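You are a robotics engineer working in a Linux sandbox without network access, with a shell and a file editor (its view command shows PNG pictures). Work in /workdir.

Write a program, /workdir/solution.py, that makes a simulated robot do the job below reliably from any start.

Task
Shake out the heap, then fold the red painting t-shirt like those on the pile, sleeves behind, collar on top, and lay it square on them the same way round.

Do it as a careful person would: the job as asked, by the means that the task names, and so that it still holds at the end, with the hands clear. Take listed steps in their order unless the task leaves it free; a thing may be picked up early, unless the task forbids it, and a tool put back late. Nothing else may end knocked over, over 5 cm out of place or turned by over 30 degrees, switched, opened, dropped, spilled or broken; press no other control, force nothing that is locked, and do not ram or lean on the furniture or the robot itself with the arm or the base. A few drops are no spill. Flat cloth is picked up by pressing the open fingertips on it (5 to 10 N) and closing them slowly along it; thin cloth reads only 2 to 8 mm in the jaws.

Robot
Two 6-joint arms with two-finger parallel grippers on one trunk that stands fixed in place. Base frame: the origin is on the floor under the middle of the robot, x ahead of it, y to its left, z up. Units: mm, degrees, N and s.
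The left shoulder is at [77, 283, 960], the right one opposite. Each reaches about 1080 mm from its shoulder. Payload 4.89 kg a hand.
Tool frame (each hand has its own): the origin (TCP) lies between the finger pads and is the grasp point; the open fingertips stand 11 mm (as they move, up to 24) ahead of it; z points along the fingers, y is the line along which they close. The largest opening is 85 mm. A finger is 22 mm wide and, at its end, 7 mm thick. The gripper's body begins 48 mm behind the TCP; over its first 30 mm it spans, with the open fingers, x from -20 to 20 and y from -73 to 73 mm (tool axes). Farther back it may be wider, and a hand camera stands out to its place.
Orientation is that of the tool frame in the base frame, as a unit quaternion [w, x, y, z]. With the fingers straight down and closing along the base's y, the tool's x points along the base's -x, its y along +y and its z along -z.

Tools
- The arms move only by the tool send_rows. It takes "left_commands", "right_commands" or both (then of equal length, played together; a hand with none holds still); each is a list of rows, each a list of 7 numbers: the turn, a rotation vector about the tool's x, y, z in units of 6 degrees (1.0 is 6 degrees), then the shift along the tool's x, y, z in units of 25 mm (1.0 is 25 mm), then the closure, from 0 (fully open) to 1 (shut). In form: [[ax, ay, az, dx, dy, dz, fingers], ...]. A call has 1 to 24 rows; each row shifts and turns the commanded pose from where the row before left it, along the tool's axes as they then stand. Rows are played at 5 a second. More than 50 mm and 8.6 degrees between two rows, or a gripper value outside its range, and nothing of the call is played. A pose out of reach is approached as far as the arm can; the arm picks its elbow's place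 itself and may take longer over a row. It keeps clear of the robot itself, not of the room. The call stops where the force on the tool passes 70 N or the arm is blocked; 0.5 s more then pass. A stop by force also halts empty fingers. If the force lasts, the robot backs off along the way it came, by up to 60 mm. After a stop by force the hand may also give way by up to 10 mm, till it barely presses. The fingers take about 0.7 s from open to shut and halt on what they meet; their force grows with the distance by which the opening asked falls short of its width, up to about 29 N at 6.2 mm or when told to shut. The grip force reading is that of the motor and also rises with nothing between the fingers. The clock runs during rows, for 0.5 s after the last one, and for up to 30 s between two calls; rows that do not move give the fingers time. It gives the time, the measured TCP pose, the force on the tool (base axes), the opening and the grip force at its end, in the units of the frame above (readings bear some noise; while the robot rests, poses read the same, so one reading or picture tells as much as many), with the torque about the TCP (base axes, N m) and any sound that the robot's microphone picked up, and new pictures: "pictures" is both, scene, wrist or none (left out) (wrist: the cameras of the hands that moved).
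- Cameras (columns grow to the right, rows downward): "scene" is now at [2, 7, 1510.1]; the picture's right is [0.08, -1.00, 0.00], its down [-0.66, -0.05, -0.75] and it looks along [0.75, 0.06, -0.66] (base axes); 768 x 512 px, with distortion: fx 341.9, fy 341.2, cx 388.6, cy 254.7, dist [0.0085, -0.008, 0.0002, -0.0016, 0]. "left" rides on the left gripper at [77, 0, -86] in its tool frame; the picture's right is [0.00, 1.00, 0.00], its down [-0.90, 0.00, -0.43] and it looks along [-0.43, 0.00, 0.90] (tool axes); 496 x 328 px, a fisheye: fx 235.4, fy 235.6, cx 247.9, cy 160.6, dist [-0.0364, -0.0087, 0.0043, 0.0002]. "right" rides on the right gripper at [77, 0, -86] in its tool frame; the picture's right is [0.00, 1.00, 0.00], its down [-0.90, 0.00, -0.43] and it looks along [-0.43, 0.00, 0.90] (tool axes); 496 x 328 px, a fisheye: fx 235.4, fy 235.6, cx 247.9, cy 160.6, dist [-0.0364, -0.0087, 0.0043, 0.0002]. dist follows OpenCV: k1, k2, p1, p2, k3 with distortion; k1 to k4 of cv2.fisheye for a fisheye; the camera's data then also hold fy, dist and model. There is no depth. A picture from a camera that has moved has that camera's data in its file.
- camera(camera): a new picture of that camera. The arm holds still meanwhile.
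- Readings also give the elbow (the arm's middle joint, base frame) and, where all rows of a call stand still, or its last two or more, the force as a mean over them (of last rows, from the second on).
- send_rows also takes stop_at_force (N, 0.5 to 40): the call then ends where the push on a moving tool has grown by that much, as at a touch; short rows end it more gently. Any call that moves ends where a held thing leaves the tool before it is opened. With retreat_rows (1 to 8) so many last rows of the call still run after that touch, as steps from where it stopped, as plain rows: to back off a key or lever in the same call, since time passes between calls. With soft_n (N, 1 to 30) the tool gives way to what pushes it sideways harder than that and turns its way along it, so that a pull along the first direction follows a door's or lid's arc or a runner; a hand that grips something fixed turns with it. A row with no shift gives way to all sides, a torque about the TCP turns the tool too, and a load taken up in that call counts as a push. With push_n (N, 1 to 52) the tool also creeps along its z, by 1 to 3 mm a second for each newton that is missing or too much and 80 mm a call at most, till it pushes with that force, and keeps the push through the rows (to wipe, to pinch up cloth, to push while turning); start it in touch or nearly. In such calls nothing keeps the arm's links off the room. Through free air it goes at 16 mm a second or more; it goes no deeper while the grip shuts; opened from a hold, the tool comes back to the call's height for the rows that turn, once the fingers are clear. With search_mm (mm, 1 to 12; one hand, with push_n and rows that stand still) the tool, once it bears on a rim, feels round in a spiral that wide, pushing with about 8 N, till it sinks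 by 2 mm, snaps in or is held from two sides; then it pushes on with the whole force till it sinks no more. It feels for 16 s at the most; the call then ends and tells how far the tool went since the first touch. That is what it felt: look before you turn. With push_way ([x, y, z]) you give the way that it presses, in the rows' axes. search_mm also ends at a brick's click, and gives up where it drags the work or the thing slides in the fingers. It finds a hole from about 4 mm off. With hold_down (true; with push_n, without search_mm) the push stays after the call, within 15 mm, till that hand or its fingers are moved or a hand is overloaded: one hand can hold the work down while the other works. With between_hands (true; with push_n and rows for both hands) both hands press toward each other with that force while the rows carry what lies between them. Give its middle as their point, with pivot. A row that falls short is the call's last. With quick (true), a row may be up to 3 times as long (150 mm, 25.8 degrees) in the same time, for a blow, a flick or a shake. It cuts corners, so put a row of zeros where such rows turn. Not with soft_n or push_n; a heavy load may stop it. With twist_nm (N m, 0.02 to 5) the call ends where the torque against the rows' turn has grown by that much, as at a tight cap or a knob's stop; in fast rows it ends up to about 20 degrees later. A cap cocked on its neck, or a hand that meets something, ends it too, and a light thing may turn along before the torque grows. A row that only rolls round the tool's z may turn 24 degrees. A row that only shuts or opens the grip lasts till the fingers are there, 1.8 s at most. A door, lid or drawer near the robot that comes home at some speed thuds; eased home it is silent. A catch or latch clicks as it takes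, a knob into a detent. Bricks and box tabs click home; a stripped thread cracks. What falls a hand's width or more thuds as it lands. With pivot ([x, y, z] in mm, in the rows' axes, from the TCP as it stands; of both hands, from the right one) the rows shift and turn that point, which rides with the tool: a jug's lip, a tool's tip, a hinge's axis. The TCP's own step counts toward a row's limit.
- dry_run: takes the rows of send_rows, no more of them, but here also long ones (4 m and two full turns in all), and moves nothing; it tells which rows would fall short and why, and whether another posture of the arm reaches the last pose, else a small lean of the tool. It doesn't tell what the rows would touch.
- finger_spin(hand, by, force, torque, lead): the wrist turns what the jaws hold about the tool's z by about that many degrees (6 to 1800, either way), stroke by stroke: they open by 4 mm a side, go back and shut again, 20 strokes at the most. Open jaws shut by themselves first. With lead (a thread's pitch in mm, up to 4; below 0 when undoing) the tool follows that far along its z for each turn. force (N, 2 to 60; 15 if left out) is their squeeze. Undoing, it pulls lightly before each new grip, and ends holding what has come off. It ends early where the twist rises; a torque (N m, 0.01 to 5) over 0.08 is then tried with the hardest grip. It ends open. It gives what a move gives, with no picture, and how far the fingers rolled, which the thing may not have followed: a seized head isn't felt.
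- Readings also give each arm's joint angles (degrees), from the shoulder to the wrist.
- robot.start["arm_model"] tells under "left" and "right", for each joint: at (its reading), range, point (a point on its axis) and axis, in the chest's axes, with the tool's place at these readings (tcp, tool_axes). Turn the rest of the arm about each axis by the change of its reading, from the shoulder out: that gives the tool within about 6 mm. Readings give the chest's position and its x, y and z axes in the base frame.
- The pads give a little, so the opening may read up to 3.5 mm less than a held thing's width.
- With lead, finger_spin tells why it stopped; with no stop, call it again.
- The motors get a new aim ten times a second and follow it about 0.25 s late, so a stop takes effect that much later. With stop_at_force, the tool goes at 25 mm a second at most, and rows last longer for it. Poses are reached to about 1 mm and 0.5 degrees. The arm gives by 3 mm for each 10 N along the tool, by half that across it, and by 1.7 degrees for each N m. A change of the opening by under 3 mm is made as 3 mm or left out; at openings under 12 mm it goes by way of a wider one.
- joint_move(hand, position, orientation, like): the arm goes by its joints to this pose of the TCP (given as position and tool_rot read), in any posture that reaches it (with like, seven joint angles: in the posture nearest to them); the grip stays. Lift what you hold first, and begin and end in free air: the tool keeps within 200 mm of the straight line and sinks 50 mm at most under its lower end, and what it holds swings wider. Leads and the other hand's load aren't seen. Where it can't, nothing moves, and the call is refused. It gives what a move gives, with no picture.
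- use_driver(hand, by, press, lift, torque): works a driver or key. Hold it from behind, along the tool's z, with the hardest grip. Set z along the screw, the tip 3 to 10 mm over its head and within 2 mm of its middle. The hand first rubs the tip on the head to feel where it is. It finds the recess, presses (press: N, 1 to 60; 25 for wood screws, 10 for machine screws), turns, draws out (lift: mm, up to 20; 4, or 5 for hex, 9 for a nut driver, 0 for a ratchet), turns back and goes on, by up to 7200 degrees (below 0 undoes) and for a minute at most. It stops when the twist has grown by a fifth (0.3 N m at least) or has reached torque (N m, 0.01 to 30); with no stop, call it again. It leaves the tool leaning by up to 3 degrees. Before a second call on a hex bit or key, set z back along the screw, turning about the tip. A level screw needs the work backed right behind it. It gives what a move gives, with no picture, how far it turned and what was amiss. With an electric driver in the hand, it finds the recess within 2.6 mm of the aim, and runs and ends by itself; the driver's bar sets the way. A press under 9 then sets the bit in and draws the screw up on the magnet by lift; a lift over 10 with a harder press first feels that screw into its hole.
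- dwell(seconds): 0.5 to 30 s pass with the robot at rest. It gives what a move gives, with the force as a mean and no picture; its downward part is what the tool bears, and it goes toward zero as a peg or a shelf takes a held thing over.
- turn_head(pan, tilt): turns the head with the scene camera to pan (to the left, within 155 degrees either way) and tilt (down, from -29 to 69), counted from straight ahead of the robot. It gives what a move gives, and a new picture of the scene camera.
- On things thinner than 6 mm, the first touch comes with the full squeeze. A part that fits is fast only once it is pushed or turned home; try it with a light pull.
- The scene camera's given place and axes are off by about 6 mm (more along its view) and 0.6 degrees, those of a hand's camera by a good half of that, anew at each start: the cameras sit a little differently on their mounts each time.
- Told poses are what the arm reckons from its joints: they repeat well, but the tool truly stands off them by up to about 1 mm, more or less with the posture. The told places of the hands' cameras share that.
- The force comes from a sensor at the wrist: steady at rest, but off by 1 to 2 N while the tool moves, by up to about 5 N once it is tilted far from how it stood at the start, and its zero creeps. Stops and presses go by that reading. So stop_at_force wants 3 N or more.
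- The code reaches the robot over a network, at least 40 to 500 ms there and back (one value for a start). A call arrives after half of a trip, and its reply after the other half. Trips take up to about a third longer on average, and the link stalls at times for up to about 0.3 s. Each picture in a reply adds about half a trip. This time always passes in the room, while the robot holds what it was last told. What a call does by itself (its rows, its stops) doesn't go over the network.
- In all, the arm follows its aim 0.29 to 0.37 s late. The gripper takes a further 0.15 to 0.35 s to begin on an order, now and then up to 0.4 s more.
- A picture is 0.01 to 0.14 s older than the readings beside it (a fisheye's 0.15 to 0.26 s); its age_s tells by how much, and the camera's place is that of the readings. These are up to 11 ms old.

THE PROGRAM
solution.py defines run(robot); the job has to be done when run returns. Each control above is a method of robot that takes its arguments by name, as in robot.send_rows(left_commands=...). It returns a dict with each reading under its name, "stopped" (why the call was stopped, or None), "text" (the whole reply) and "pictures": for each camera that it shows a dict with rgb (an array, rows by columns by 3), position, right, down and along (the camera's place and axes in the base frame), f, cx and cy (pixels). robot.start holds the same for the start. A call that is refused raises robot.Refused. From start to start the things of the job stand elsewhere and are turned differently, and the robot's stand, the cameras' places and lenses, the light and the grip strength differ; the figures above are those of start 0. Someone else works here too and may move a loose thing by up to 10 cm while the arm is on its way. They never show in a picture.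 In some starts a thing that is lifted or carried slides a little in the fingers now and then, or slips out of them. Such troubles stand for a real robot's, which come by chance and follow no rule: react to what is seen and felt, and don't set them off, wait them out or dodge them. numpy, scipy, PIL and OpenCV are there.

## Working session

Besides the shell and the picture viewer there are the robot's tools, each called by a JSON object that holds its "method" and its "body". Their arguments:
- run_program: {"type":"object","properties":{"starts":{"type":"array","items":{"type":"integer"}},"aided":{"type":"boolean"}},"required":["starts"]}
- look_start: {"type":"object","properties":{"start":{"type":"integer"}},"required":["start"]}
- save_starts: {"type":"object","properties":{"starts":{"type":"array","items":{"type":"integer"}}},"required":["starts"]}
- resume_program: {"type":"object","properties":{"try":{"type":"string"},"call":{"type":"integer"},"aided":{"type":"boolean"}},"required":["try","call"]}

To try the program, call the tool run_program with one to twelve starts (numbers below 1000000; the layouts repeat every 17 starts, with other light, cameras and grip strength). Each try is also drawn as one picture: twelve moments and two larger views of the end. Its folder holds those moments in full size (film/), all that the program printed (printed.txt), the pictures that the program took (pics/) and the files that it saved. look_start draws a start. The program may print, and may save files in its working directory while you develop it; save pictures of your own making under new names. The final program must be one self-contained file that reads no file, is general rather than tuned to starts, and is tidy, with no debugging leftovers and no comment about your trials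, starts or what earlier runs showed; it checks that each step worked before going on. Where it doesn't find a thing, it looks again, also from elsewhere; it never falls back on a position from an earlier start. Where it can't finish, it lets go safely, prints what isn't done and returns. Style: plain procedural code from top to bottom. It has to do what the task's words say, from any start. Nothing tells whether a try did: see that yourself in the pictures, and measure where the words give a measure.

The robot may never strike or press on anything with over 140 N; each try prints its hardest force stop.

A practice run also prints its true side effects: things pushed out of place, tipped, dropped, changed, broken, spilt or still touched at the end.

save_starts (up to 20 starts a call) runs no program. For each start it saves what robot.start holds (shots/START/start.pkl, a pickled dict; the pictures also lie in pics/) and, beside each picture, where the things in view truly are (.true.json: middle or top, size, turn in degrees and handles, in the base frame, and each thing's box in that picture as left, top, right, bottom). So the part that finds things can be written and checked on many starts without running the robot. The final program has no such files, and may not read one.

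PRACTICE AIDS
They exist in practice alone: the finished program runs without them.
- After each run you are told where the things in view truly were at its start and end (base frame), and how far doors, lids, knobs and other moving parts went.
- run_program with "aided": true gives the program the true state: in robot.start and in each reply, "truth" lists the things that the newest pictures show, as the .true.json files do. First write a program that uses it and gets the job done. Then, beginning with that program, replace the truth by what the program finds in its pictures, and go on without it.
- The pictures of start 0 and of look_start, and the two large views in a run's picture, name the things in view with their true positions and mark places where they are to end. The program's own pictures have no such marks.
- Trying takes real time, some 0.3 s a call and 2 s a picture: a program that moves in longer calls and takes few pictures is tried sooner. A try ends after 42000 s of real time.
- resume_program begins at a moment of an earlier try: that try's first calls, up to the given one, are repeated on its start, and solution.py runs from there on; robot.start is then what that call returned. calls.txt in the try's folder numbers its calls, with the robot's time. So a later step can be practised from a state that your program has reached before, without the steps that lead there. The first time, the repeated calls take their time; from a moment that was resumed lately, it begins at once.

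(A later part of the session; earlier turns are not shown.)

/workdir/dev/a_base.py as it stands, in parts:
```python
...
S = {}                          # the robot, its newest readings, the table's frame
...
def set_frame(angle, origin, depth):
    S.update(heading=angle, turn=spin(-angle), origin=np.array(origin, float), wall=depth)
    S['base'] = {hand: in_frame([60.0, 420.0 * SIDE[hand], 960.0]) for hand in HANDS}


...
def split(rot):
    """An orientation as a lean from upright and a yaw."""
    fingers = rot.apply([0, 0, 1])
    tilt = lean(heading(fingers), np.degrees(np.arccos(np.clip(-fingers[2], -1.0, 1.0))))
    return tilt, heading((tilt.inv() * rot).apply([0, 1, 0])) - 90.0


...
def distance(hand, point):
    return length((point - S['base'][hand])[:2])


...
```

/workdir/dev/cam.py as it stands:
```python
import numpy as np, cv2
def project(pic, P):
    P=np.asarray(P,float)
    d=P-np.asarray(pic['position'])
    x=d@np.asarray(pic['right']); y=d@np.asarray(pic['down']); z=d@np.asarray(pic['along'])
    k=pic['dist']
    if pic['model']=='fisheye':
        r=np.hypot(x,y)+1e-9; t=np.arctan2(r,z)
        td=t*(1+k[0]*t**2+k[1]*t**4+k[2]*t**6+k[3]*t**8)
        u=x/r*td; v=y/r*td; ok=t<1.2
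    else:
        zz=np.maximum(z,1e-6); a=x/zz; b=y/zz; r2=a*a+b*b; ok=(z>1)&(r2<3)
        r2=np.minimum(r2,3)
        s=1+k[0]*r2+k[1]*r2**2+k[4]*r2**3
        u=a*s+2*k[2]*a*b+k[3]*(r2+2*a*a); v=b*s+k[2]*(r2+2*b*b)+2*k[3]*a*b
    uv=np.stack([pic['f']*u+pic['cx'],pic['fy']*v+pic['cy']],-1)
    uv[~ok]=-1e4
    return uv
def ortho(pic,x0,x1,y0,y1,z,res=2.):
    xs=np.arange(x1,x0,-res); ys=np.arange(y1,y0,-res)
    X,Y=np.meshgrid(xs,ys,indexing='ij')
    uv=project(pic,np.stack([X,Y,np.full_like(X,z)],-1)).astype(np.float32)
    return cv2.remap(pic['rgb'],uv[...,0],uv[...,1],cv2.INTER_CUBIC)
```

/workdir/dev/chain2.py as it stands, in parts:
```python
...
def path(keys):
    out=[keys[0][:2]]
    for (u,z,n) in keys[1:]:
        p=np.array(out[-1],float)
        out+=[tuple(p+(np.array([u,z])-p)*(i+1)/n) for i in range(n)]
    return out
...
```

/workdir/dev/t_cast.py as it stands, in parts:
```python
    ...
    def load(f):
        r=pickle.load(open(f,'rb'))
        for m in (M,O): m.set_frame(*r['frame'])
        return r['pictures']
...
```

```bash
cd /workdir/runs; for s in 150 152 136 139 142 147; do echo "=== $s"; grep -nE "TROUBLE|STOP|MISSED|NOT FLAT|insist|^rope|^hem|^spots" 021_start$s/log.txt | grep -v "start send" | cut -c1-100; done; cat /workdir/dev/ov.py
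```

```text
=== 150
32:rope 502
48:hem [414. 313.   0.] [301.  91.   0.] 250 0.72
64:hem [439. 416.   0.] [422.  98.   0.] 318 0.96
65:spots 0
81:spots 0 area 167828.0
193:TROUBLE fin forced at laid
241:rope 307
255:rope 451
271:hem [240. 399.   0.] [158.  66.   0.] 343 0.46
287:hem [181. 480.   0.] [108.  85.   0.] 403 0.47
303:hem [240. 416.   0.] [196. 134.   0.] 285 0.5
319:hem [109. 421.   0.] [261. 105.   0.] 350 0.67
=== 152
32:rope 514
48:hem [513. 353.   0.] [432. 116.   0.] 250 0.73
64:hem [524. 440.   0.] [522.  86.   0.] 353 0.99
65:spots 0
85:spots 0 area 171492.0
251:TROUBLE fin forced at home
268:rope 353
282:rope 526
298:hem [353. 420.   0.] [427. 136.   0.] 293 0.71
314:hem [243. 439.   0.] [410.  68.   0.] 407 0.71
330:hem [188. 457.   0.] [323.  98.   0.] 384 0.54
342:MISSED ['right']
354:hem [328. 497.   0.] [368. 253.   0.] 247 0.79
=== 136
33:rope 497
49:hem [349. 301.   0.] [268. 161.   0.] 162 0.51
65:hem [377. 420.   0.] [365.  99.   0.] 321 0.99
66:spots 0
82:spots 0 area 165808.0
133:TROUBLE hemL forced at strip
150:rope 525
166:hem [320. 375.   0.] [158.  42.   0.] 370 0.91
167:spots 0
183:spots 10 area 157392.0
197:rope 451
213:hem [186. 344.   0.] [172.  69.   0.] 276 0.78
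229:hem [169. 435.   0.] [231. 118.   0.] 323 0.97
230:spots 1
246:spots 0 area 148488.0
250:NOT FLAT
266:hem [345. 482.   0.] [351.  84.   0.] 398 0.9
282:hem [315. 384.   0.] [381. 141.   0.] 251 0.74
298:hem [359. 475.   0.] [393. 129.   0.] 347 0.98
299:spots 0
315:spots 0 area 172420.0
=== 139
34:rope 474
50:hem [337. 316.   0.] [238. 143.   0.] 199 0.61
66:hem [372. 381.   0.] [321.  39.   0.] 346 0.98
67:spots 0
83:spots 0 area 165816.0
134:TROUBLE hemL forced at strip
153:rope 541
169:hem [320. 388.   0.] [170. 104.   0.] 321 0.73
185:hem [339. 436.   0.] [315.  54.   0.] 383 0.92
201:hem [356. 418.   0.] [319. 169.   0.] 251 0.78
217:hem [385. 411.   0.] [357.  59.   0.] 352 1.01
218:spots 8
234:rope 533
250:hem [378. 359.   0.] [298. 124.   0.] 248 0.74
266:hem [381. 416.   0.] [352.  70.   0.] 347 1.02
267:spots 0
283:spots 0 area 167632.0
=== 142
34:rope 515
50:hem [437. 335.   0.] [342. 103.   0.] 251 0.74
66:hem [459. 403.   0.] [412.  54.   0.] 352 0.96
67:spots 0
83:spots 0 area 172808.0
152:TROUBLE half forced at packet
170:rope 162
185:rope 288
200:rope 474
216:hem [347. 399.   0.] [442. 127.   0.] 288 0.71
232:hem [474. 454.   0.] [476. 116.   0.] 338 1.0
233:spots 0
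249:spots 0 area 172572.0
=== 147
33:rope 523
49:hem [373. 364.   0.] [302. 120.   0.] 254 0.73
65:hem [398. 372.   0.] [319.  32.   0.] 349 1.02
66:spots 0
82:spots 0 area 178448.0
194:TROUBLE fin forced at laid
241:rope 383
256:rope 556
272:hem [393. 378.   0.] [300. 141.   0.] 255 0.73
288:hem [403. 422.   0.] [382.  73.   0.] 350 1.03
289:spots 7
304:rope 550
320:hem [396. 354.   0.] [308. 112.   0.] 257 0.71
336:hem [400. 400.   0.] [347.  57.   0.] 347 1.0
337:spots 0
353:spots 0 area 178880.0
# usage: ov.py run cols width level spec starts...   spec: comma list of tag.i[:cam] or call numbers ; ortho top views in table frame
import sys,glob,pickle,cv2,numpy as np,re,mont
from cam import project
def files(run,s): return sorted(glob.glob(f'/workdir/runs/{run}_start{s}/k*.pkl'))
def top(r,level,cam=None,box=(-60,600,-20,600),res=1.5,centre=None):
    a,o,w=r['frame']; c,s_=np.cos(np.radians(a)),np.sin(np.radians(a))
    xs=np.arange(box[1],box[0],-res); ys=np.arange(box[3],box[2],-res); X,Y=np.meshgrid(xs,ys,indexing='ij')
    P=np.stack([o[0]+c*X-s_*Y,o[1]+s_*X+c*Y,np.full_like(X,738.+level)],-1)
    best=None
    for h,pic in r['pictures'].items():
        if (cam and h!=cam) or (not cam and h=='scene'): continue
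        uv=project(pic,P).astype(np.float32); im=cv2.remap(pic['rgb'],uv[...,0],uv[...,1],cv2.INTER_CUBIC)
        d=np.linalg.norm(P-pic['position'],axis=-1)+1e4*((uv[...,1]>215)&(h!='scene')|(uv[...,1]<0)|(uv[...,0]<0))
        if best is None: best,bd=im,d
        else: m=d<bd; best[m]=im[m]; bd=np.minimum(bd,d)
    return best
def pick(run,s,sp):
    fs=files(run,s)
    if sp.isdigit(): f=[x for x in fs if int(x.split('/k')[-1][:3])==int(sp)]; return f[0] if f else None
    t,i=(sp.split('.')+['0'])[:2]; f=[x for x in fs if x.endswith(f'_{t}.pkl')]
    try: return f[int(i)]
    except IndexError: return None
def label(im,t):
    cv2.putText(im,t,(4,14),0,0.5,(0,0,0),3); cv2.putText(im,t,(4,14),0,0.5,(0,255,255),1); return im
if __name__=='__main__':
    a=sys.argv[1:]; box=(-60,620,-40,600)
    if a[0].startswith('b='): box=[int(v) for v in a.pop(0)[2:].split(',')]
    run,cols,w,level,spec=a[:5]; starts=a[5:] or [re.search(r'start(\d+)',f).group(1) for f in sorted(glob.glob(f'/workdir/runs/{run}_start*'))]
    ims=[]
    for s in starts:
        for sp in spec.split(','):
            t=sp.split(':'); f=pick(run,s,t[0])
            im=top(pickle.load(open(f,'rb')),float(level),t[1] if len(t)>1 else None,box) if f else None
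            if im is None: im=np.zeros((box[1]-box[0],box[3]-box[2],3),np.uint8)
            im=cv2.resize(im[:,:,::-1],(int(w),int(int(w)*im.shape[0]/im.shape[1])),interpolation=cv2.INTER_AREA)
            ims.append(label(im,f'{s} {sp}'))
    mont.mont(ims,int(cols),int(w))
```

```bash
cd /workdir/runs; sed -n 260,272p 021_start141/log.txt | cut -c1-260; echo; sed -n 320,329p 021_start141/log.txt | cut -c1-260; echo; sed -n 2,8p 021_start141/log.txt | cut -c1-200;  grep -n "table felt\|pile felt" 021_start141/log.txt; cat 021_start141/printed.txt | cut -c1-300
```

```text
hem [200. 488.   0.] [249. 144.   0.] 348 0.74
check left [ 50. 508.   0.] 112 dist [441. 382.  34. 232.]
check right [251. 146.   0.] -27 dist [168.  45. 381. 202.]
pose left [ 59. 486.] aside, lean (0.0, 0)
pose right [230. 157.] aside, lean (0.0, 0)
#117 diag send7 real 9562 sim 313.3 l:[58, 486, 136] g50.4 f0.0 F[0, -1, 0] r:[230, 156, 136] g50.4 f0.1 F[0, 0, 1]  
   T [[101, 70, 33], [209, 161, 4], [67, 478, 34], [213, 343, 30]] neck [207, 427, 11] open 0.31 top 67.0
shift 10.0 -4.0 0.106 0.14
shift 6.0 2.0 0.01 0.77
#118 diag send3 real 9576 sim 315.2 l:[68, 482, 26] g50.4 f0.2 F[0, 0, 0] r:[236, 158, 27] g50.4 f0.1 F[0, 0, 2]  
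#119 diag send1P real 9634 sim 317.3 l:[69, 482, 26] g13.7 f0.6 F[-5, 0, 22] r:[237, 158, 29] g12.7 f2.0 F[0, 0, 4] STOP stopped in row 1 (left hand): the force on the tool passed its limit at 70 N (the readings are from after the stop); the commanded pose is 
TROUBLE diag a move was stopped: stopped in row 1 (left hand): the force on the tool passed its limit at 70 N (the readings are from after the stop); the commanded pose is now the measured one
#120 clear send5 real 9688 sim 319.8 l:[68, 482, 200] g50.4 f0.1 F[0, -1, 0] r:[237, 158, 199] g50.4 f0.1 F[0, 0, 0]  stops so far: 1, the hardest at 70 N

hem [387. 473.   0.] [438. 128.   0.] 348 1.02
spots 5
pose left [ 57. 484.] aside, lean (0.0, 0)
#145 heap send5 real 11329 sim 390.4 l:[57, 485, 134] g60.0 f0.1 F[0, -1, 0] r:[227, -229, 271] g85.2 f0.1 F[0, 0, 0]  stops so far: 1, the hardest at 70 N
   T [[442, 122, 7], [394, 477, 8], [66, 504, 10], [83, 45, 19]] neck [194, 291, 14] open 0.7 top 44.0
shift 4.0 -2.0 0.038 0.41
#146 heap send3 real 11342 sim 392.3 l:[62, 482, 23] g60.0 f0.1 F[0, -1, 0] r:[227, -230, 271] g85.2 f0.0 F[0, 0, 0]  stops so far: 1, the hardest at 70 N
#147 heap send1P real 11368 sim 394.1 l:[62, 482, 26] g13.9 f0.2 F[-1, -1, 7] r:[227, -229, 271] g85.2 f0.1 F[0, 0, 0] STOP stopped in row 1 (left hand): the force on the tool passed its limit at 70 N (the readings are from after the stop); the commanded pose 
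TROUBLE heap a move was stopped: stopped in row 1 (left hand): the force on the tool passed its limit at 70 N (the readings are from after the stop); the commanded pose is now the measured one
#148 clear send5 real 11403 sim 396.5 l:[61, 482, 199] g49.9 f0.1 F[0, -1, 0] r:[227, -229, 271] g50.4 f0.0 F[0, 0, 0]  stops so far: 2, the hardest at 70 N

#1 start came0 real 2 sim 0.0 l:[595, 210, 1057] g85.2 f0.0 F[0, 0, 0] r:[704, -339, 1046] g85.2 f0.0 F[0, 0, 0]  taken
   T [[574, -63, 741], [612, -4, 741], [731, -8, 741], [660, -55, 741]] neck [647, -41, 816] open 0.17 top 105.0
#2 start send1 real 5 sim 1.5 l:[313, 413, 270] g85.2 f0.1 F[0, 0, 1] r:[422, -136, 270] g85.2 f0.2 F[0, 0, 0]  
#3 start send6 real 12 sim 3.6 l:[220, 593, 300] g85.2 f0.1 F[0, -1, 1] r:[228, -229, 270] g85.2 f0.2 F[0, 0, 0]  
   T [[322, 140, 1], [360, 199, 1], [479, 195, 1], [408, 148, 1]] neck [395, 162, 76] open 0.17 top 105.0
pile [217. 758.   0.] 24.512695577909085 [222. 193.] [0.04, 0.022, 0.015, 0.017] 0.86
#4 start send5 real 17 sim 5.9 l:[277, 523, 55] g20.4 f0.0 F[0, 0, 0] r:[228, -229, 270] g85.2 f0.1 F[0, 0, 0]  
10:table felt 738.1 [277. 523.   0.]
13:pile felt 44.6
final off 1 5 turn 0 size 242 x 215 fill 0.96 green 0
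final off 1 5 turn 0 size 243 x 215 fill 0.96 green 0
Attempt 1 stopped: forced at home.
Attempt 2 stopped: a move was stopped: stopped in row 1 (left hand): the force on the tool passed its limit at 70 N (the readings are from after the stop); the commanded pose is now the measured one.
Attempt 3 stopped: a move was stopped: stopped in row 1 (left hand): the force on the tool passed its limit at 70 N (the readings are from after the stop); the commanded pose is now the measured one.
dev deadline in rope
```

```bash
cd /workdir/dev; ls ../runs/021_start146/k*.pkl | xargs -n1 basename | tr '\n' ' '; echo; ls ../runs/021_start137/k*.pkl | xargs -n1 basename | tr '\n' ' '; echo;  ls ../runs/021_start150/k*.pkl | xargs -n1 basename | tr '\n' ' '; echo;  ls ../runs/021_start152/k*.pkl | xargs -n1 basename | tr '\n' ' '
```

```text
k001_start.pkl k003_start.pkl k008_start.pkl k009_heap.pkl k010_heap.pkl k018_rope.pkl k019_rope.pkl k025_diag.pkl k026_diag.pkl k032_sleeves.pkl k033_sleeves.pkl k040_flat.pkl k041_sleeveR.pkl k046_sleeveR.pkl k047_hemR.pkl k052_hemR.pkl k053_sleeveL.pkl k058_sleeveL.pkl k059_hemL.pkl k064_hemL.pkl k065_half.pkl k070_half.pkl k072_heap.pkl k073_heap.pkl k081_rope.pkl k082_rope.pkl k088_diag.pkl k089_diag.pkl k095_sleeves.pkl k096_sleeves.pkl k102_sleeves.pkl k103_sleeves.pkl k109_sleeves.pkl k110_sleeves.pkl k116_sleeves.pkl k118_heap.pkl k119_heap.pkl k127_rope.pkl k128_rope.pkl k134_diag.pkl k135_diag.pkl k141_sleeves.pkl k142_sleeves.pkl 
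k001_start.pkl k003_start.pkl k008_start.pkl k009_heap.pkl k010_heap.pkl k018_rope.pkl k019_rope.pkl k025_diag.pkl k026_diag.pkl k032_sleeves.pkl k033_sleeves.pkl k040_flat.pkl k041_sleeveR.pkl k046_sleeveR.pkl k047_hemR.pkl k052_hemR.pkl k053_sleeveL.pkl k058_sleeveL.pkl k059_hemL.pkl k064_hemL.pkl k065_half.pkl k070_half.pkl k071_fetch.pkl k075_fetch.pkl k076_draw.pkl k082_laid.pkl k083_fin.pkl k085_clear.pkl k086_clear.pkl k092_clear.pkl k096_return.pkl k097_heap.pkl k098_heap.pkl k106_rope.pkl k107_rope.pkl k113_diag.pkl k114_diag.pkl k120_sleeves.pkl k121_sleeves.pkl k127_sleeves.pkl k128_sleeves.pkl k134_sleeves.pkl k135_sleeves.pkl k141_sleeves.pkl k143_heap.pkl k144_heap.pkl k152_rope.pkl k153_rope.pkl 
k001_start.pkl k003_start.pkl k008_start.pkl k009_heap.pkl k010_heap.pkl k018_rope.pkl k019_rope.pkl k025_diag.pkl k026_diag.pkl k032_sleeves.pkl k033_sleeves.pkl k040_flat.pkl k041_sleeveR.pkl k046_sleeveR.pkl k047_hemR.pkl k052_hemR.pkl k053_sleeveL.pkl k058_sleeveL.pkl k059_hemL.pkl k064_hemL.pkl k065_half.pkl k070_half.pkl k071_fetch.pkl k074_fetch.pkl k075_draw.pkl k081_laid.pkl k082_fin.pkl k084_clear.pkl k085_clear.pkl k091_clear.pkl k094_return.pkl k095_heap.pkl k096_heap.pkl k104_rope.pkl k105_heap.pkl k113_rope.pkl k114_rope.pkl k120_diag.pkl k121_diag.pkl k127_sleeves.pkl k128_sleeves.pkl k134_sleeves.pkl k135_sleeves.pkl k141_sleeves.pkl k142_sleeves.pkl 
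k001_start.pkl k003_start.pkl k008_start.pkl k009_heap.pkl k010_heap.pkl k018_rope.pkl k019_rope.pkl k025_diag.pkl k026_diag.pkl k032_sleeves.pkl k033_sleeves.pkl k040_flat.pkl k041_sleeveR.pkl k046_sleeveR.pkl k047_hemR.pkl k052_hemR.pkl k053_sleeveL.pkl k058_sleeveL.pkl k059_hemL.pkl k064_hemL.pkl k065_half.pkl k070_half.pkl k071_fetch.pkl k074_fetch.pkl k077_fetch.pkl k078_draw.pkl k084_laid.pkl k085_fin.pkl k088_return.pkl k093_return.pkl k094_fin.pkl k096_heap.pkl k097_heap.pkl k105_rope.pkl k106_heap.pkl k114_rope.pkl k115_rope.pkl k121_diag.pkl k122_diag.pkl k128_sleeves.pkl k129_sleeves.pkl k135_sleeves.pkl k136_sleeves.pkl k140_sleeves.pkl k146_sleeves.pkl k147_sleeves.pkl 
```

```bash
cd /workdir/dev; cat > t_141.py <<'E'
import pickle,glob,numpy as np,sys
sys.path.insert(0,'/workdir'); import solution as s
for f in ['k117_diag','k145_heap']:
    r=pickle.load(open(f'/workdir/runs/021_start141/{f}.pkl','rb'))
    s.set_frame(*r['frame']); print(r['frame'], s.S['base'], s.distance('left',np.array([62,482,0.])), r['left_joint angles'], r['left_position'], r['left_tool_rot'])
E
python3 t_141.py; grep -n "^11[789] \|^14[567] " ../runs/021_start141/calls.txt | cut -c1-300; sed -n 115,121p ../runs/021_start141/calls.txt | cut -c1-250; grep -l "passed its limit" ../runs/*/log.txt
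```

```text
(np.float64(0.0), array([ 252.04547302, -203.4955041 ,  738.08294301]), np.float64(772.7736368074011)) {'left': array([-192.04547302,  623.4955041 ,  221.91705699]), 'right': array([-192.04547302, -216.5044959 ,  221.91705699])} 290.79215952980877 [0.7, -22.1, 0.0, 149.5, 127.6, 89.8, -66.9] [310.4, 282.1, 873.7] [0.003, 0.556, 0.831, -0.001]
(np.float64(0.0), array([ 252.04547302, -203.4955041 ,  738.08294301]), np.float64(772.7736368074011)) {'left': array([-192.04547302,  623.4955041 ,  221.91705699]), 'right': array([-192.04547302, -216.5044959 ,  221.91705699])} 290.79215952980877 [1.2, -21.8, 0.0, 149.6, 127.8, 90.1, -73.4] [308.9, 281.3, 872.4] [-0.001, 0.606, 0.795, 0.001]
117:117 313.3 s send_rows
118:118 315.2 s send_rows
119:119 317.3 s send_rows
145:145 390.4 s send_rows
146:146 392.3 s send_rows
147:147 394.1 s send_rows
115 306.7 s send_rows
116 310.6 s send_rows
117 313.3 s send_rows
118 315.2 s send_rows
119 317.3 s send_rows
120 319.8 s send_rows
121 321.8 s send_rows
../runs/007_start14/log.txt
../runs/007_start21/log.txt
../runs/007_start22/log.txt
../runs/007_start4/log.txt
../runs/008_start35/log.txt
../runs/008_start38/log.txt
../runs/013_start93/log.txt
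../runs/013_start94/log.txt
../runs/014_start93/log.txt
../runs/014_start94/log.txt
../runs/021_start141/log.txt
```

```bash
cd /workdir/dev; python3 ov.py b=-60,640,-60,640 021 7 280 4 72,81,88,95,102,109,116 146 && cp /tmp/m.png /tmp/a.png; python3 ov.py b=-60,640,-60,640 021 7 280 4 97,106,113,120,127,134,141 137 && cp /tmp/m.png /tmp/b.png;  python3 ov.py b=-60,640,-60,640 021 7 280 4 95,104,113,120,127,134,141 150 && cp /tmp/m.png /tmp/c.png; python3 ov.py b=-60,640,-60,640 021 7 280 4 96,105,114,121,128,135,146 152 && cp /tmp/m.png /tmp/d.png; python3 -c "
import cv2,numpy as np
cv2.imwrite('/tmp/m.png',np.vstack([cv2.imread(f'/tmp/{c}.png') for c in 'abcd']))"
```

```text
(no output)
```

View /tmp/m.png

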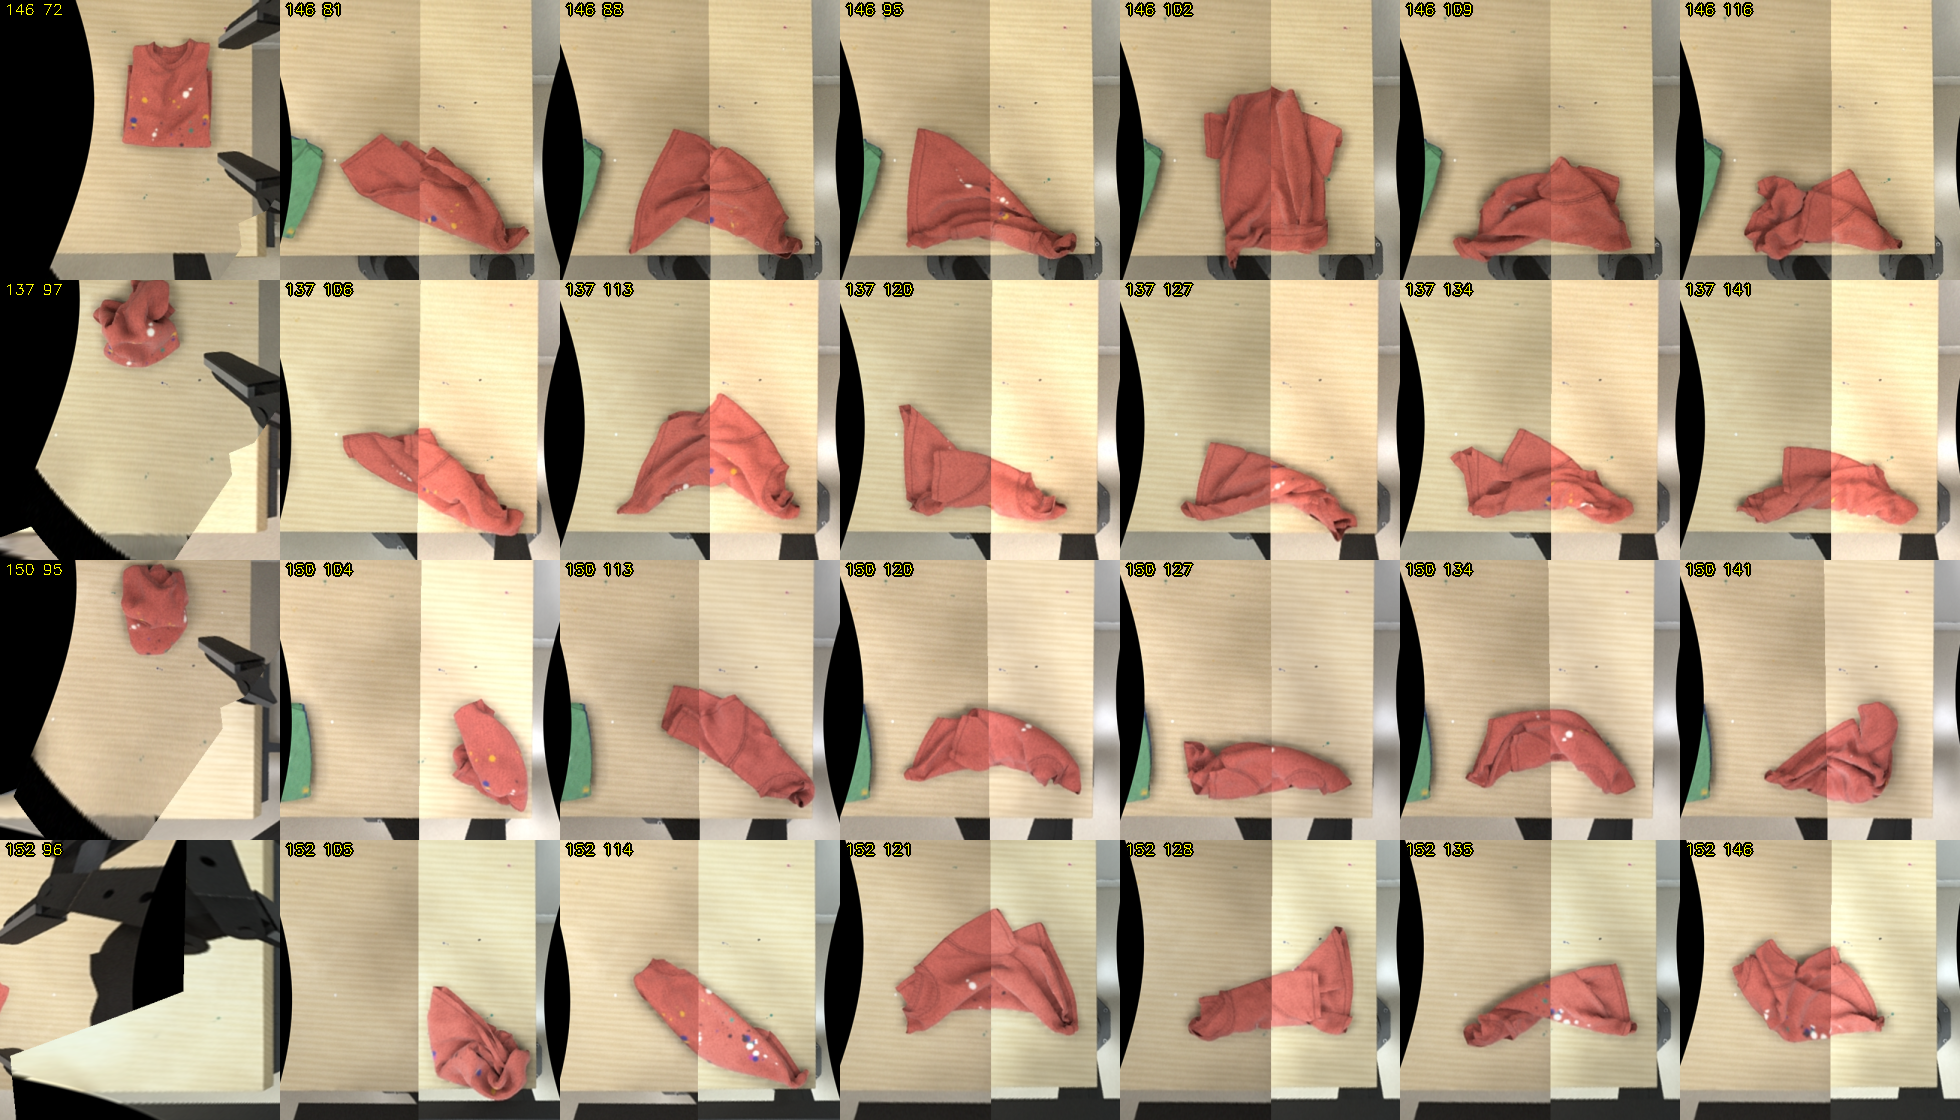

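```bash
cd /workdir/dev; cat > t_near.py <<'E'
import pickle,glob,numpy as np,sys,re
r=pickle.load(open(glob.glob('/workdir/shots/200/start.pkl')[0],'rb'))
print([ (j['range']) for j in r['arm_model']['left']['joints']] if 'joints' in r['arm_model']['left'] else r['arm_model']['left'])
out=[]
for d in sorted(glob.glob('/workdir/runs/0[12]*_start*')):
    ks=sorted(glob.glob(d+'/k*.pkl'))
    try: lines=open(d+'/log.txt').read().split('\n')
    except: continue
    if not ks: continue
    try: a,o,w=pickle.load(open(ks[-1],'rb'))['frame']
    except: continue
    c,s=np.cos(np.radians(-a)),np.sin(np.radians(-a)); R=np.array([[c,-s],[s,c]])
    base={'l':R@(np.array([60,420])-o[:2]),'r':R@(np.array([60,-420])-o[:2])}
    for l in lines:
        m=re.match(r'#(\d+) (\w+) send\dP',l)
        if m:
            for h in 'lr':
                q=re.search(h+r':\[(-?\d+), (-?\d+), (-?\d+)\] g([\d.]+) f[\d.-]+ F(\[.*?\])',l)
                p=np.array(list(map(float,q.groups()[:3])))
                if p[2]<110: out.append((round(np.linalg.norm(p[:2]-base[h])),d[-13:],m.group(1),m.group(2),h,p.tolist(),q.group(5),'STOP' in l))
out.sort()
for o in out[:30]: print(o)
print([o for o in out if o[-1]])
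E
python3 t_near.py | cut -c1-700
```

```text
{'at': [-25.72, -4.39, 0.0, 113.16, 108.79, 90.0, -25.74], 'range': [[-170.0, 170.0], [-95.0, 112.0], [0.0, 0.0], [2.0, 164.0], [-66.0, 273.0], [-170.0, 170.0], [-175.0, 175.0]], 'point': [[60.0, 420.0, 0.0], [119.9, 295.7, 0.0], [119.9, 295.7, 0.0], [33.7, 399.6, 423.8], [368.1, 560.6, 297.6], [423.2, 446.2, 297.6], [513.3, 489.6, 197.6]], 'axis': [[0.0, 0.0, -1.0], [-0.4339, 0.901, 0.0], [0.0, 0.0, 0.0], [-0.4339, 0.901, 0.0], [0.4339, -0.901, 0.0], [0.901, 0.4339, 0.0003], [-0.0003, -0.0001, 1.0]], 'slides': [False, False, False, False, False, False, False], 'tcp': [513.4, 489.6, 55.6], 'tool_axes': [[-1.0, 0.0004, -0.0003], [0.0004, 1.0, 0.0001], [0.0003, 0.0001, -1.0]]}
(286, 's/012_start77', '17', 'rope', 'r', [100.0, 1.0, 27.0], '[-1, -1, 7]', False)
(291, '/021_start141', '147', 'heap', 'l', [62.0, 482.0, 26.0], '[-1, -1, 7]', True)
(292, 's/012_start77', '20', 'rope', 'r', [105.0, 5.0, 28.0], '[1, -7, 8]', False)
(293, 's/011_start60', '15', 'rope', 'r', [104.0, 28.0, 30.0], '[-1, 0, 7]', False)
(297, '/021_start141', '119', 'diag', 'l', [69.0, 482.0, 26.0], '[-5, 0, 22]', True)
(303, 's/012_start77', '25', 'diag', 'r', [109.0, 54.0, 26.0], '[-1, 0, 6]', False)
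(307, '/021_start152', '131', 'sleeves', 'l', [181.0, 453.0, 27.0], '[-2, 0, 7]', False)
(312, '/021_start142', '107', 'rope', 'r', [56.0, 43.0, 36.0], '[-1, -1, 9]', False)
(314, '/015_start108', '23', 'rope', 'r', [26.0, 31.0, 30.0], '[1, 2, 9]', False)
(316, '/015_start111', '21', 'rope', 'r', [122.0, 46.0, 34.0], '[1, -1, 10]', False)
(316, '/021_start142', '23', 'rope', 'r', [44.0, 46.0, 32.0], '[0, 3, 8]', False)
(318, '/021_start150', '137', 'sleeves', 'l', [104.0, 446.0, 27.0], '[0, -1, 12]', False)
(323, 's/011_start57', '20', 'diag', 'r', [142.0, 56.0, 31.0], '[0, 1, 6]', False)
(325, '/021_start141', '140', 'diag', 'l', [80.0, 446.0, 26.0], '[-1, 0, 7]', False)
(325, 's/011_start57', '15', 'rope', 'r', [21.0, 54.0, 30.0], '[0, 1, 7]', False)
(327, '/021_start142', '30', 'diag', 'r', [148.0, 54.0, 31.0], '[-1, 2, 8]', False)
(327, 's/011_start56', '15', 'rope', 'r', [24.0, 13.0, 30.0], '[0, 1, 8]', False)
(335, '/021_start141', '152', 'heap', 'l', [93.0, 447.0, 30.0], '[-1, -3, 10]', False)
(337, '/020_start124', '21', 'rope', 'r', [29.0, 30.0, 28.0], '[1, 0, 2]', False)
(337, '/021_start152', '124', 'diag', 'l', [211.0, 457.0, 31.0], '[-2, 0, 9]', False)
(341, 's/011_start60', '20', 'diag', 'r', [144.0, 71.0, 32.0], '[0, 0, 7]', False)
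(354, '/021_start141', '133', 'rope', 'r', [34.0, 56.0, 29.0], '[1, 0, 6]', False)
(355, '/021_start141', '112', 'rope', 'r', [43.0, 50.0, 30.0], '[-1, 1, 7]', False)
(357, '/015_start108', '30', 'diag', 'r', [110.0, 80.0, 30.0], '[0, 2, 9]', False)
(358, '/021_start141', '21', 'rope', 'r', [46.0, 51.0, 33.0], '[-1, 2, 8]', False)
(361, '/015_start111', '28', 'diag', 'r', [169.0, 39.0, 30.0], '[-2, 0, 10]', False)
(362, '/021_start141', '161', 'rope', 'r', [54.0, 49.0, 31.0], '[1, -1, 7]', False)
(363, '/021_start141', '28', 'diag', 'r', [59.0, 46.0, 28.0], '[0, 0, 2]', False)
(370, '/021_start147', '133', 'heap', 'l', [50.0, 467.0, 26.0], '[-1, -2, 9]', False)
(371, 's/011_start65', '15', 'rope', 'r', [23.0, 17.0, 31.0], '[-2, 0, 7]', False)
[(291, '/021_start141', '147', 'heap', 'l', [62.0, 482.0, 26.0], '[-1, -1, 7]', True), (297, '/021_start141', '119', 'diag', 'l', [69.0, 482.0, 26.0], '[-5, 0, 22]', True), (570, '/021_start141', '119', 'diag', 'r', [237.0, 158.0, 29.0], '[0, 0, 4]', True)]
```

```bash
cd /workdir/runs; for d in $(ls -d 0*_start*); do s=${d##*start}; if [ $((s%17)) = 13 ] && [ ${d%%_*} -ge 12 ]; then echo "== $d"; grep -E "^place|^back|^fetch: |^return|^final|TROUBLE|NOT FLAT|insist|^nearer|^shape packet|^shape flat" $d/log.txt | cut -c1-120 | head -14; fi; done; cd ../dev; python3 - <<'E'
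import pickle,glob,numpy as np,sys
sys.path.insert(0,'/workdir'); import solution as s
r=pickle.load(open(sorted(glob.glob('/workdir/runs/020_start149/k*.pkl'))[-1],'rb'))
s.set_frame(*r['frame']); print(r['frame'], s.S['base'])
E
grep "^pile" ../runs/020_start149/log.txt | head -3; diff <(sed -n '/^def choose_place/,/^# ---/p' c_steps_020.py) <(sed -n '/^def choose_place/,/^# ---/p' c_steps.py)
```

```text
== 013_start98
== 015_start115
== 020_start132
place (np.float64(1198.8357047197303), array([ 20., 350.,   0.]), -28.0)
TROUBLE sleeves the cloth is out of reach of the right hand
place (np.float64(1198.8357047197303), array([ 20., 350.,   0.]), -28.0)
shape flat [  0. 345.] -28.3 len 475 
NOT FLAT
place (np.float64(1198.8357047197303), array([ 20., 350.,   0.]), -28.0)
TROUBLE sleeves the cloth is out of reach of the right hand
== 020_start149
place (np.float64(1184.2663770550248), array([ 20., 350.,   0.]), -28.0)
shape flat [  3. 321.] -23.8 len 462 
shape packet [257. 222.] -24.4 len 251 
fetch: along -235 across 407 turn 17
fetch: shift 0 goal (array([105.89439121, 290.36838608,   0.        ]), -24.395046633449653)
fetch: along -176 across 6 turn -4
final off -0 5 turn 4 size 244 x 213 fill 0.96 green 0
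shape packet [-11. 355.] -24.3 len 246 
return: off [113. 389.   0.] turn 21
return: off [ 3. -7.  0.] turn -3
final off -0 5 turn 4 size 244 x 212 fill 0.96 green 0
shape packet [ 86. 701.] -0.0 len 246 
== 021_start166
nearer right [417. 120.   0.] 1092
place (np.float64(814.329369214722), array([ 40., 350.,   0.]), -24.0)
shape flat [ 23. 365.] -24.5 len 486 
back 130.0
shape packet [161. 287.] -19.7 len 269 
fetch: along -91 across 396 turn 13
fetch: shift -30 goal (array([  2.25125201, 344.03815839,   0.        ]), -19.68107728439574)
fetch: along -145 across 386 turn 13
fetch: shift 0 goal (array([  2.25125201, 344.03815839,   0.        ]), -19.68107728439577)
TROUBLE fetch lost sight of the pile
TROUBLE clear lost sight of the pile
TROUBLE clear lost sight of the pile
TROUBLE clear lost sight of the pile
== 021_start183
nearer right [344.  67.   0.] 1021
place (np.float64(1055.2591983053098), array([ 50., 350.,   0.]), -28.0)
shape flat [ 45. 353.] -28.6 len 469 
back 90.0
shape packet [197. 266.] -23.6 len 247 
fetch: along -162 across 373 turn 17
fetch: shift 0 goal (array([ 45.05872611, 332.66289522,   0.        ]), -23.629502764198264)
fetch: along -171 across -5 turn -3
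final off 3 5 turn 1 size 238 x 224 fill 0.96 green 0
shape packet [-63. 385.] -25.8 len 240 
return: off [160. 344.   0.] turn 20
return: off [7. 3. 0.] turn -4
final off 3 5 turn 1 size 238 x 222 fill 0.96 green 0
shape packet [ 75. 681.] -2.7 len 240 
== 021_start200
nearer right [346. 132.   0.] 1049
place (np.float64(864.0308022758771), array([ 70., 350.,   0.]), -28.0)
shape flat [ 58. 348.] -27.7 len 474 
back 100.0
shape packet [204. 265.] -19.0 len 259 
fetch: along -136 across 413 turn 12
fetch: shift 0 goal (array([ 46.51609002, 318.96942189,   0.        ]), -18.99148289961468)
fetch: along -173 across 3 turn -3
final off 5 1 turn -2 size 241 x 235 fill 0.95 green 0
shape packet [-65. 372.] -23.7 len 243 
return: off [169. 375.   0.] turn 14
return: off [ 81. -17.   0.] turn -37
return: off [ 13. -54.   0.] turn -29
return: off [ 2. -6.  0.] turn -17
(np.float64(0.25), array([493.81326438, 158.5067606 , 737.98294301]), np.float64(767.5859247337349)) {'left': array([-432.66815891,  263.38361162,  222.01705699]), 'right': array([-436.33333871, -576.60839219,  222.01705699])}
pile [212. 689.   0.] -7.366002445613191 [221. 200.] [0.042, 0.021, 0.013, 0.017] 0.95
pile felt 44.2
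pile [211. 689.   0.] -7.168644103947145 [223. 201.] [0.042, 0.021, 0.012, 0.017] 0.95
13c13,14
<         far = np.maximum(reach(440.0, 155.0), reach(488.0, 85.0)).max(axis=0)
---
>         hem = reach(440.0, 155.0).max(axis=0)
>         far = np.maximum(hem, reach(488.0, 85.0).max(axis=0))
16c17,18
<         excesses = [(far - 880.0, 0.5), (far - 1020.0, 3), (far - 1050.0, 20), (430.0 - near, 0.5), (325.0 - near, 20),
---
>         excesses = [(far - 880.0, 0.5), (far - 1020.0, 3), (far - 1090.0, 20), (hem - 1025.0, 20),
>                     (430.0 - near, 0.5), (325.0 - near, 20),
18c20
<                     (35.0 - spot(48.0, -155.0)[:, 0], 10), (35.0 - spot(48.0, 155.0)[:, 0], 10), (80.0 - spot(70.0, 0.0)[:, 0], 10),
---
>                     (42.0 - spot(48.0, -155.0)[:, 0], 10), (42.0 - spot(48.0, 155.0)[:, 0], 10), (80.0 - spot(70.0, 0.0)[:, 0], 10),
```

```bash
cd /workdir/dev; python3 ov.py b=-120,620,-100,900 020 4 480 4 flat.0,hemL.1,half.1,fetch.1 149 132 && cp /tmp/m.png /tmp/a.png; ls ../runs/020_start149/k*.pkl | xargs -n1 basename | tr '\n' ' '
```

```text
k001_start.pkl k003_start.pkl k008_start.pkl k009_heap.pkl k010_heap.pkl k018_rope.pkl k019_rope.pkl k025_diag.pkl k026_diag.pkl k032_sleeves.pkl k033_sleeves.pkl k040_flat.pkl k041_sleeveR.pkl k046_sleeveR.pkl k047_hemR.pkl k052_hemR.pkl k053_sleeveL.pkl k058_sleeveL.pkl k059_hemL.pkl k064_hemL.pkl k065_half.pkl k070_half.pkl k071_fetch.pkl k074_fetch.pkl k075_draw.pkl k081_laid.pkl k082_fin.pkl k085_return.pkl k086_fin.pkl 
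```

View /tmp/m.png

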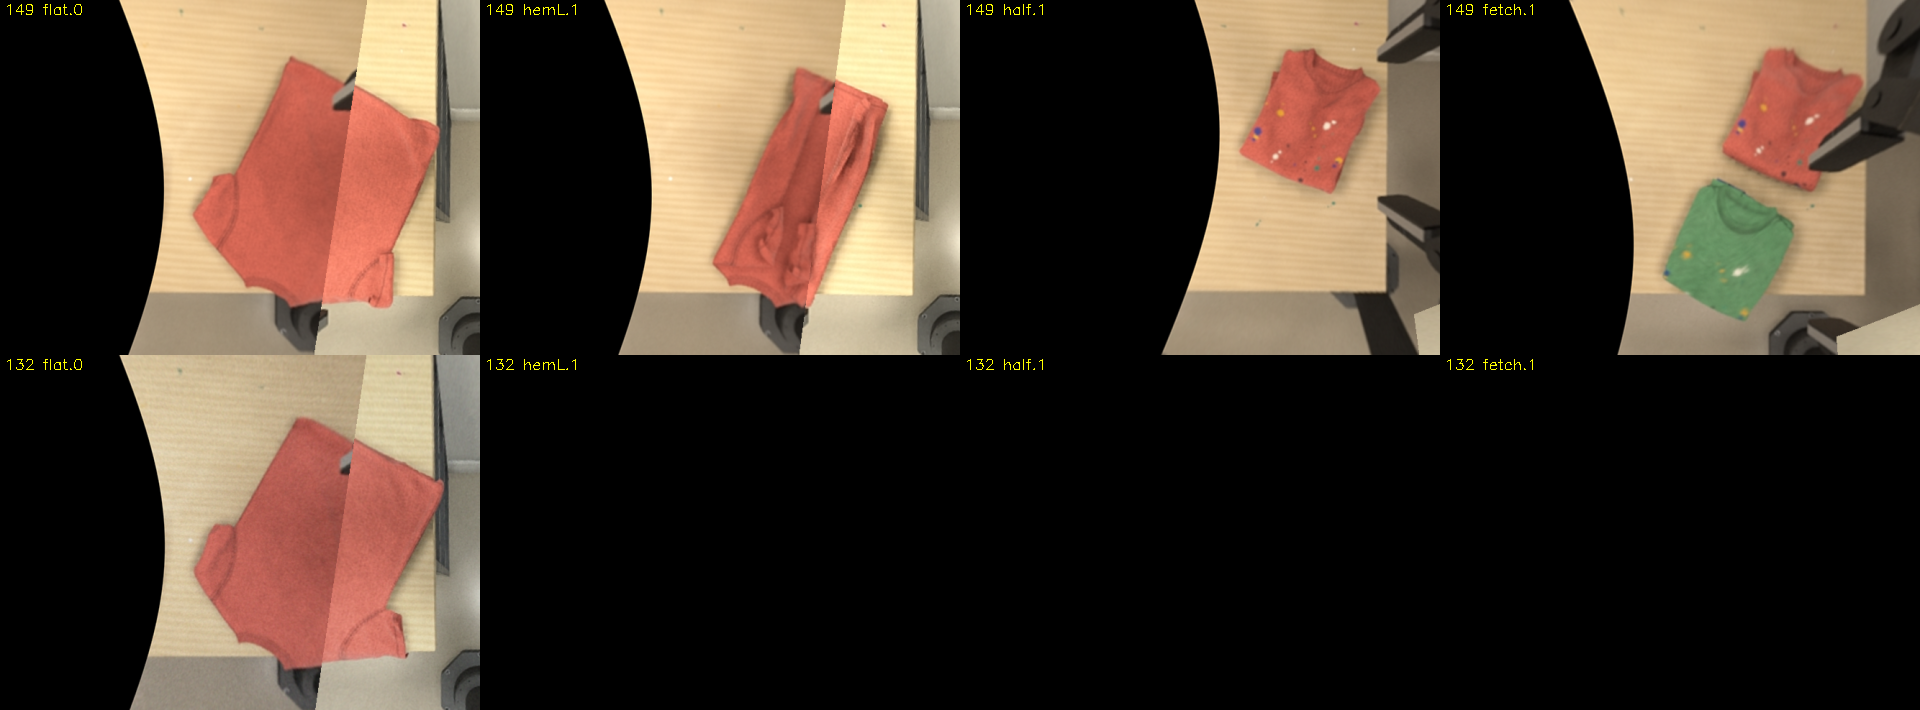

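```bash
cd /workdir/runs; for s in 132 149; do grep -A2 "^shape flat" 020_start$s/log.txt; done; grep -A2 "^shape flat" 021_start183/log.txt;  grep -E "^lay|guard|^pose" 020_start149/log.txt | tail -32 | cut -c1-100; grep -E "half" 020_start149/log.txt | cut -c1-150
```

```text
shape flat [  0. 345.] -28.3 len 475 
     L [107, 145, 183, 210, 221, 223, 223, 220, 227, 216, 180, 180, 179, 178, 178, 178, 177, 177, 176, 175, 177, 177, 187] 
     R [-92, -116, -135, -147, -186, -223, -259, -242, -227, -213, -177, -177, -177, -177, -178, -178, -178, -178, -180, -180, -177, -175, -172]
shape flat [  3. 321.] -23.8 len 462 
     L [113, 152, 194, 224, 229, 224, 223, 220, 221, 195, 182, 181, 180, 178, 177, 176, 176, 175, 174, 174, 176, 177] 
     R [-78, -112, -147, -218, -219, -210, -201, -193, -186, -177, -177, -177, -177, -177, -178, -178, -178, -176, -175, -174, -175, -173]
shape flat [ 45. 353.] -28.6 len 469 
     L [108, 159, 198, 222, 224, 224, 219, 216, 213, 210, 177, 176, 176, 175, 174, 174, 173, 172, 172, 172, 171, 168, 180] 
     R [-122, -180, -212, -228, -231, -233, -228, -224, -218, -177, -175, -175, -175, -175, -175, -174, -174, -172, -172, -171, -171, -169, -173]
pose left [417. 147.] aside, lean (0.0, 0)
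pose left [278. 411.] aside, lean (0.0, 0)
pose right [35. 33.] aside, lean (0.0, 0)
pose left [312. 307.] aside, lean (0.0, 0)
pose right [37. 63.] aside, lean (0.0, 0)
pose left [343. 407.] aside, lean (0.0, 0)
pose right [351.  96.] aside, lean (-30.0, 39)
pose left [45. 98.] aside, lean (0.0, 0)
lay left [ 88. 226.] fingers [-0.23 -0.52 -0.82]
pose left [303.  18.] aside, lean (0.0, 0)
lay left [379.  83.] fingers [-0.2  -0.46 -0.87]
pose left [199. 448.] aside, lean (0.0, 0)
lay left [123. 306.] fingers [ 0.23  0.52 -0.82]
pose left [436. 300.] aside, lean (0.0, 0)
lay left [430. 198.] fingers [ 0.23  0.52 -0.82]
pose left [ 76. 389.] aside, lean (0.0, 9)
pose right [  8. 226.] aside, lean (0.0, 9)
lay left [461. 212.] fingers [ 0.02 -0.16 -0.99]
lay right [379.  57.] fingers [ 0.45  0.44 -0.77]
pose left [312. 282.] aside, lean (0.0, 9)
pose right [250. 139.] aside, lean (0.0, 21)
lay left [ 56. 410.] fingers [-0.08 -0.16 -0.98]
lay right [-19. 257.] fingers [ 0.08  0.16 -0.98]
#65 half send9 real 4586 sim 172.4 l:[83, 408, 139] g51.9 f0.0 F[0, 0, 2] r:[0, 207, 139] g51.9 f0.1 F[0, 0, 0]  
#66 half send4 real 4607 sim 174.2 l:[73, 384, 30] g51.9 f0.2 F[-1, 0, 2] r:[-2, 225, 31] g51.9 f0.1 F[0, 0, 0]  
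#67 half send1P real 4755 sim 177.6 l:[75, 383, 31] g14.0 f2.2 F[1, -2, 8] r:[-2, 225, 30] g15.2 f0.9 F[-1, -1, 7]  
#68 half send5 real 4843 sim 179.4 l:[73, 383, 51] g4.7 f25.4 F[-1, 0, 1] r:[-2, 226, 49] g5.9 f7.5 F[0, 1, 0]  
#69 half send9 real 5033 sim 183.1 l:[461, 216, 56] g4.7 f26.2 F[-1, -1, 2] r:[368, 47, 63] g5.9 f6.4 F[0, 2, 0]  
#70 half send14 real 5143 sim 188.5 l:[346, 115, 280] g85.0 f0.1 F[0, 1, -1] r:[-18, -577, 270] g85.0 f0.0 F[0, 0, 0]  
```

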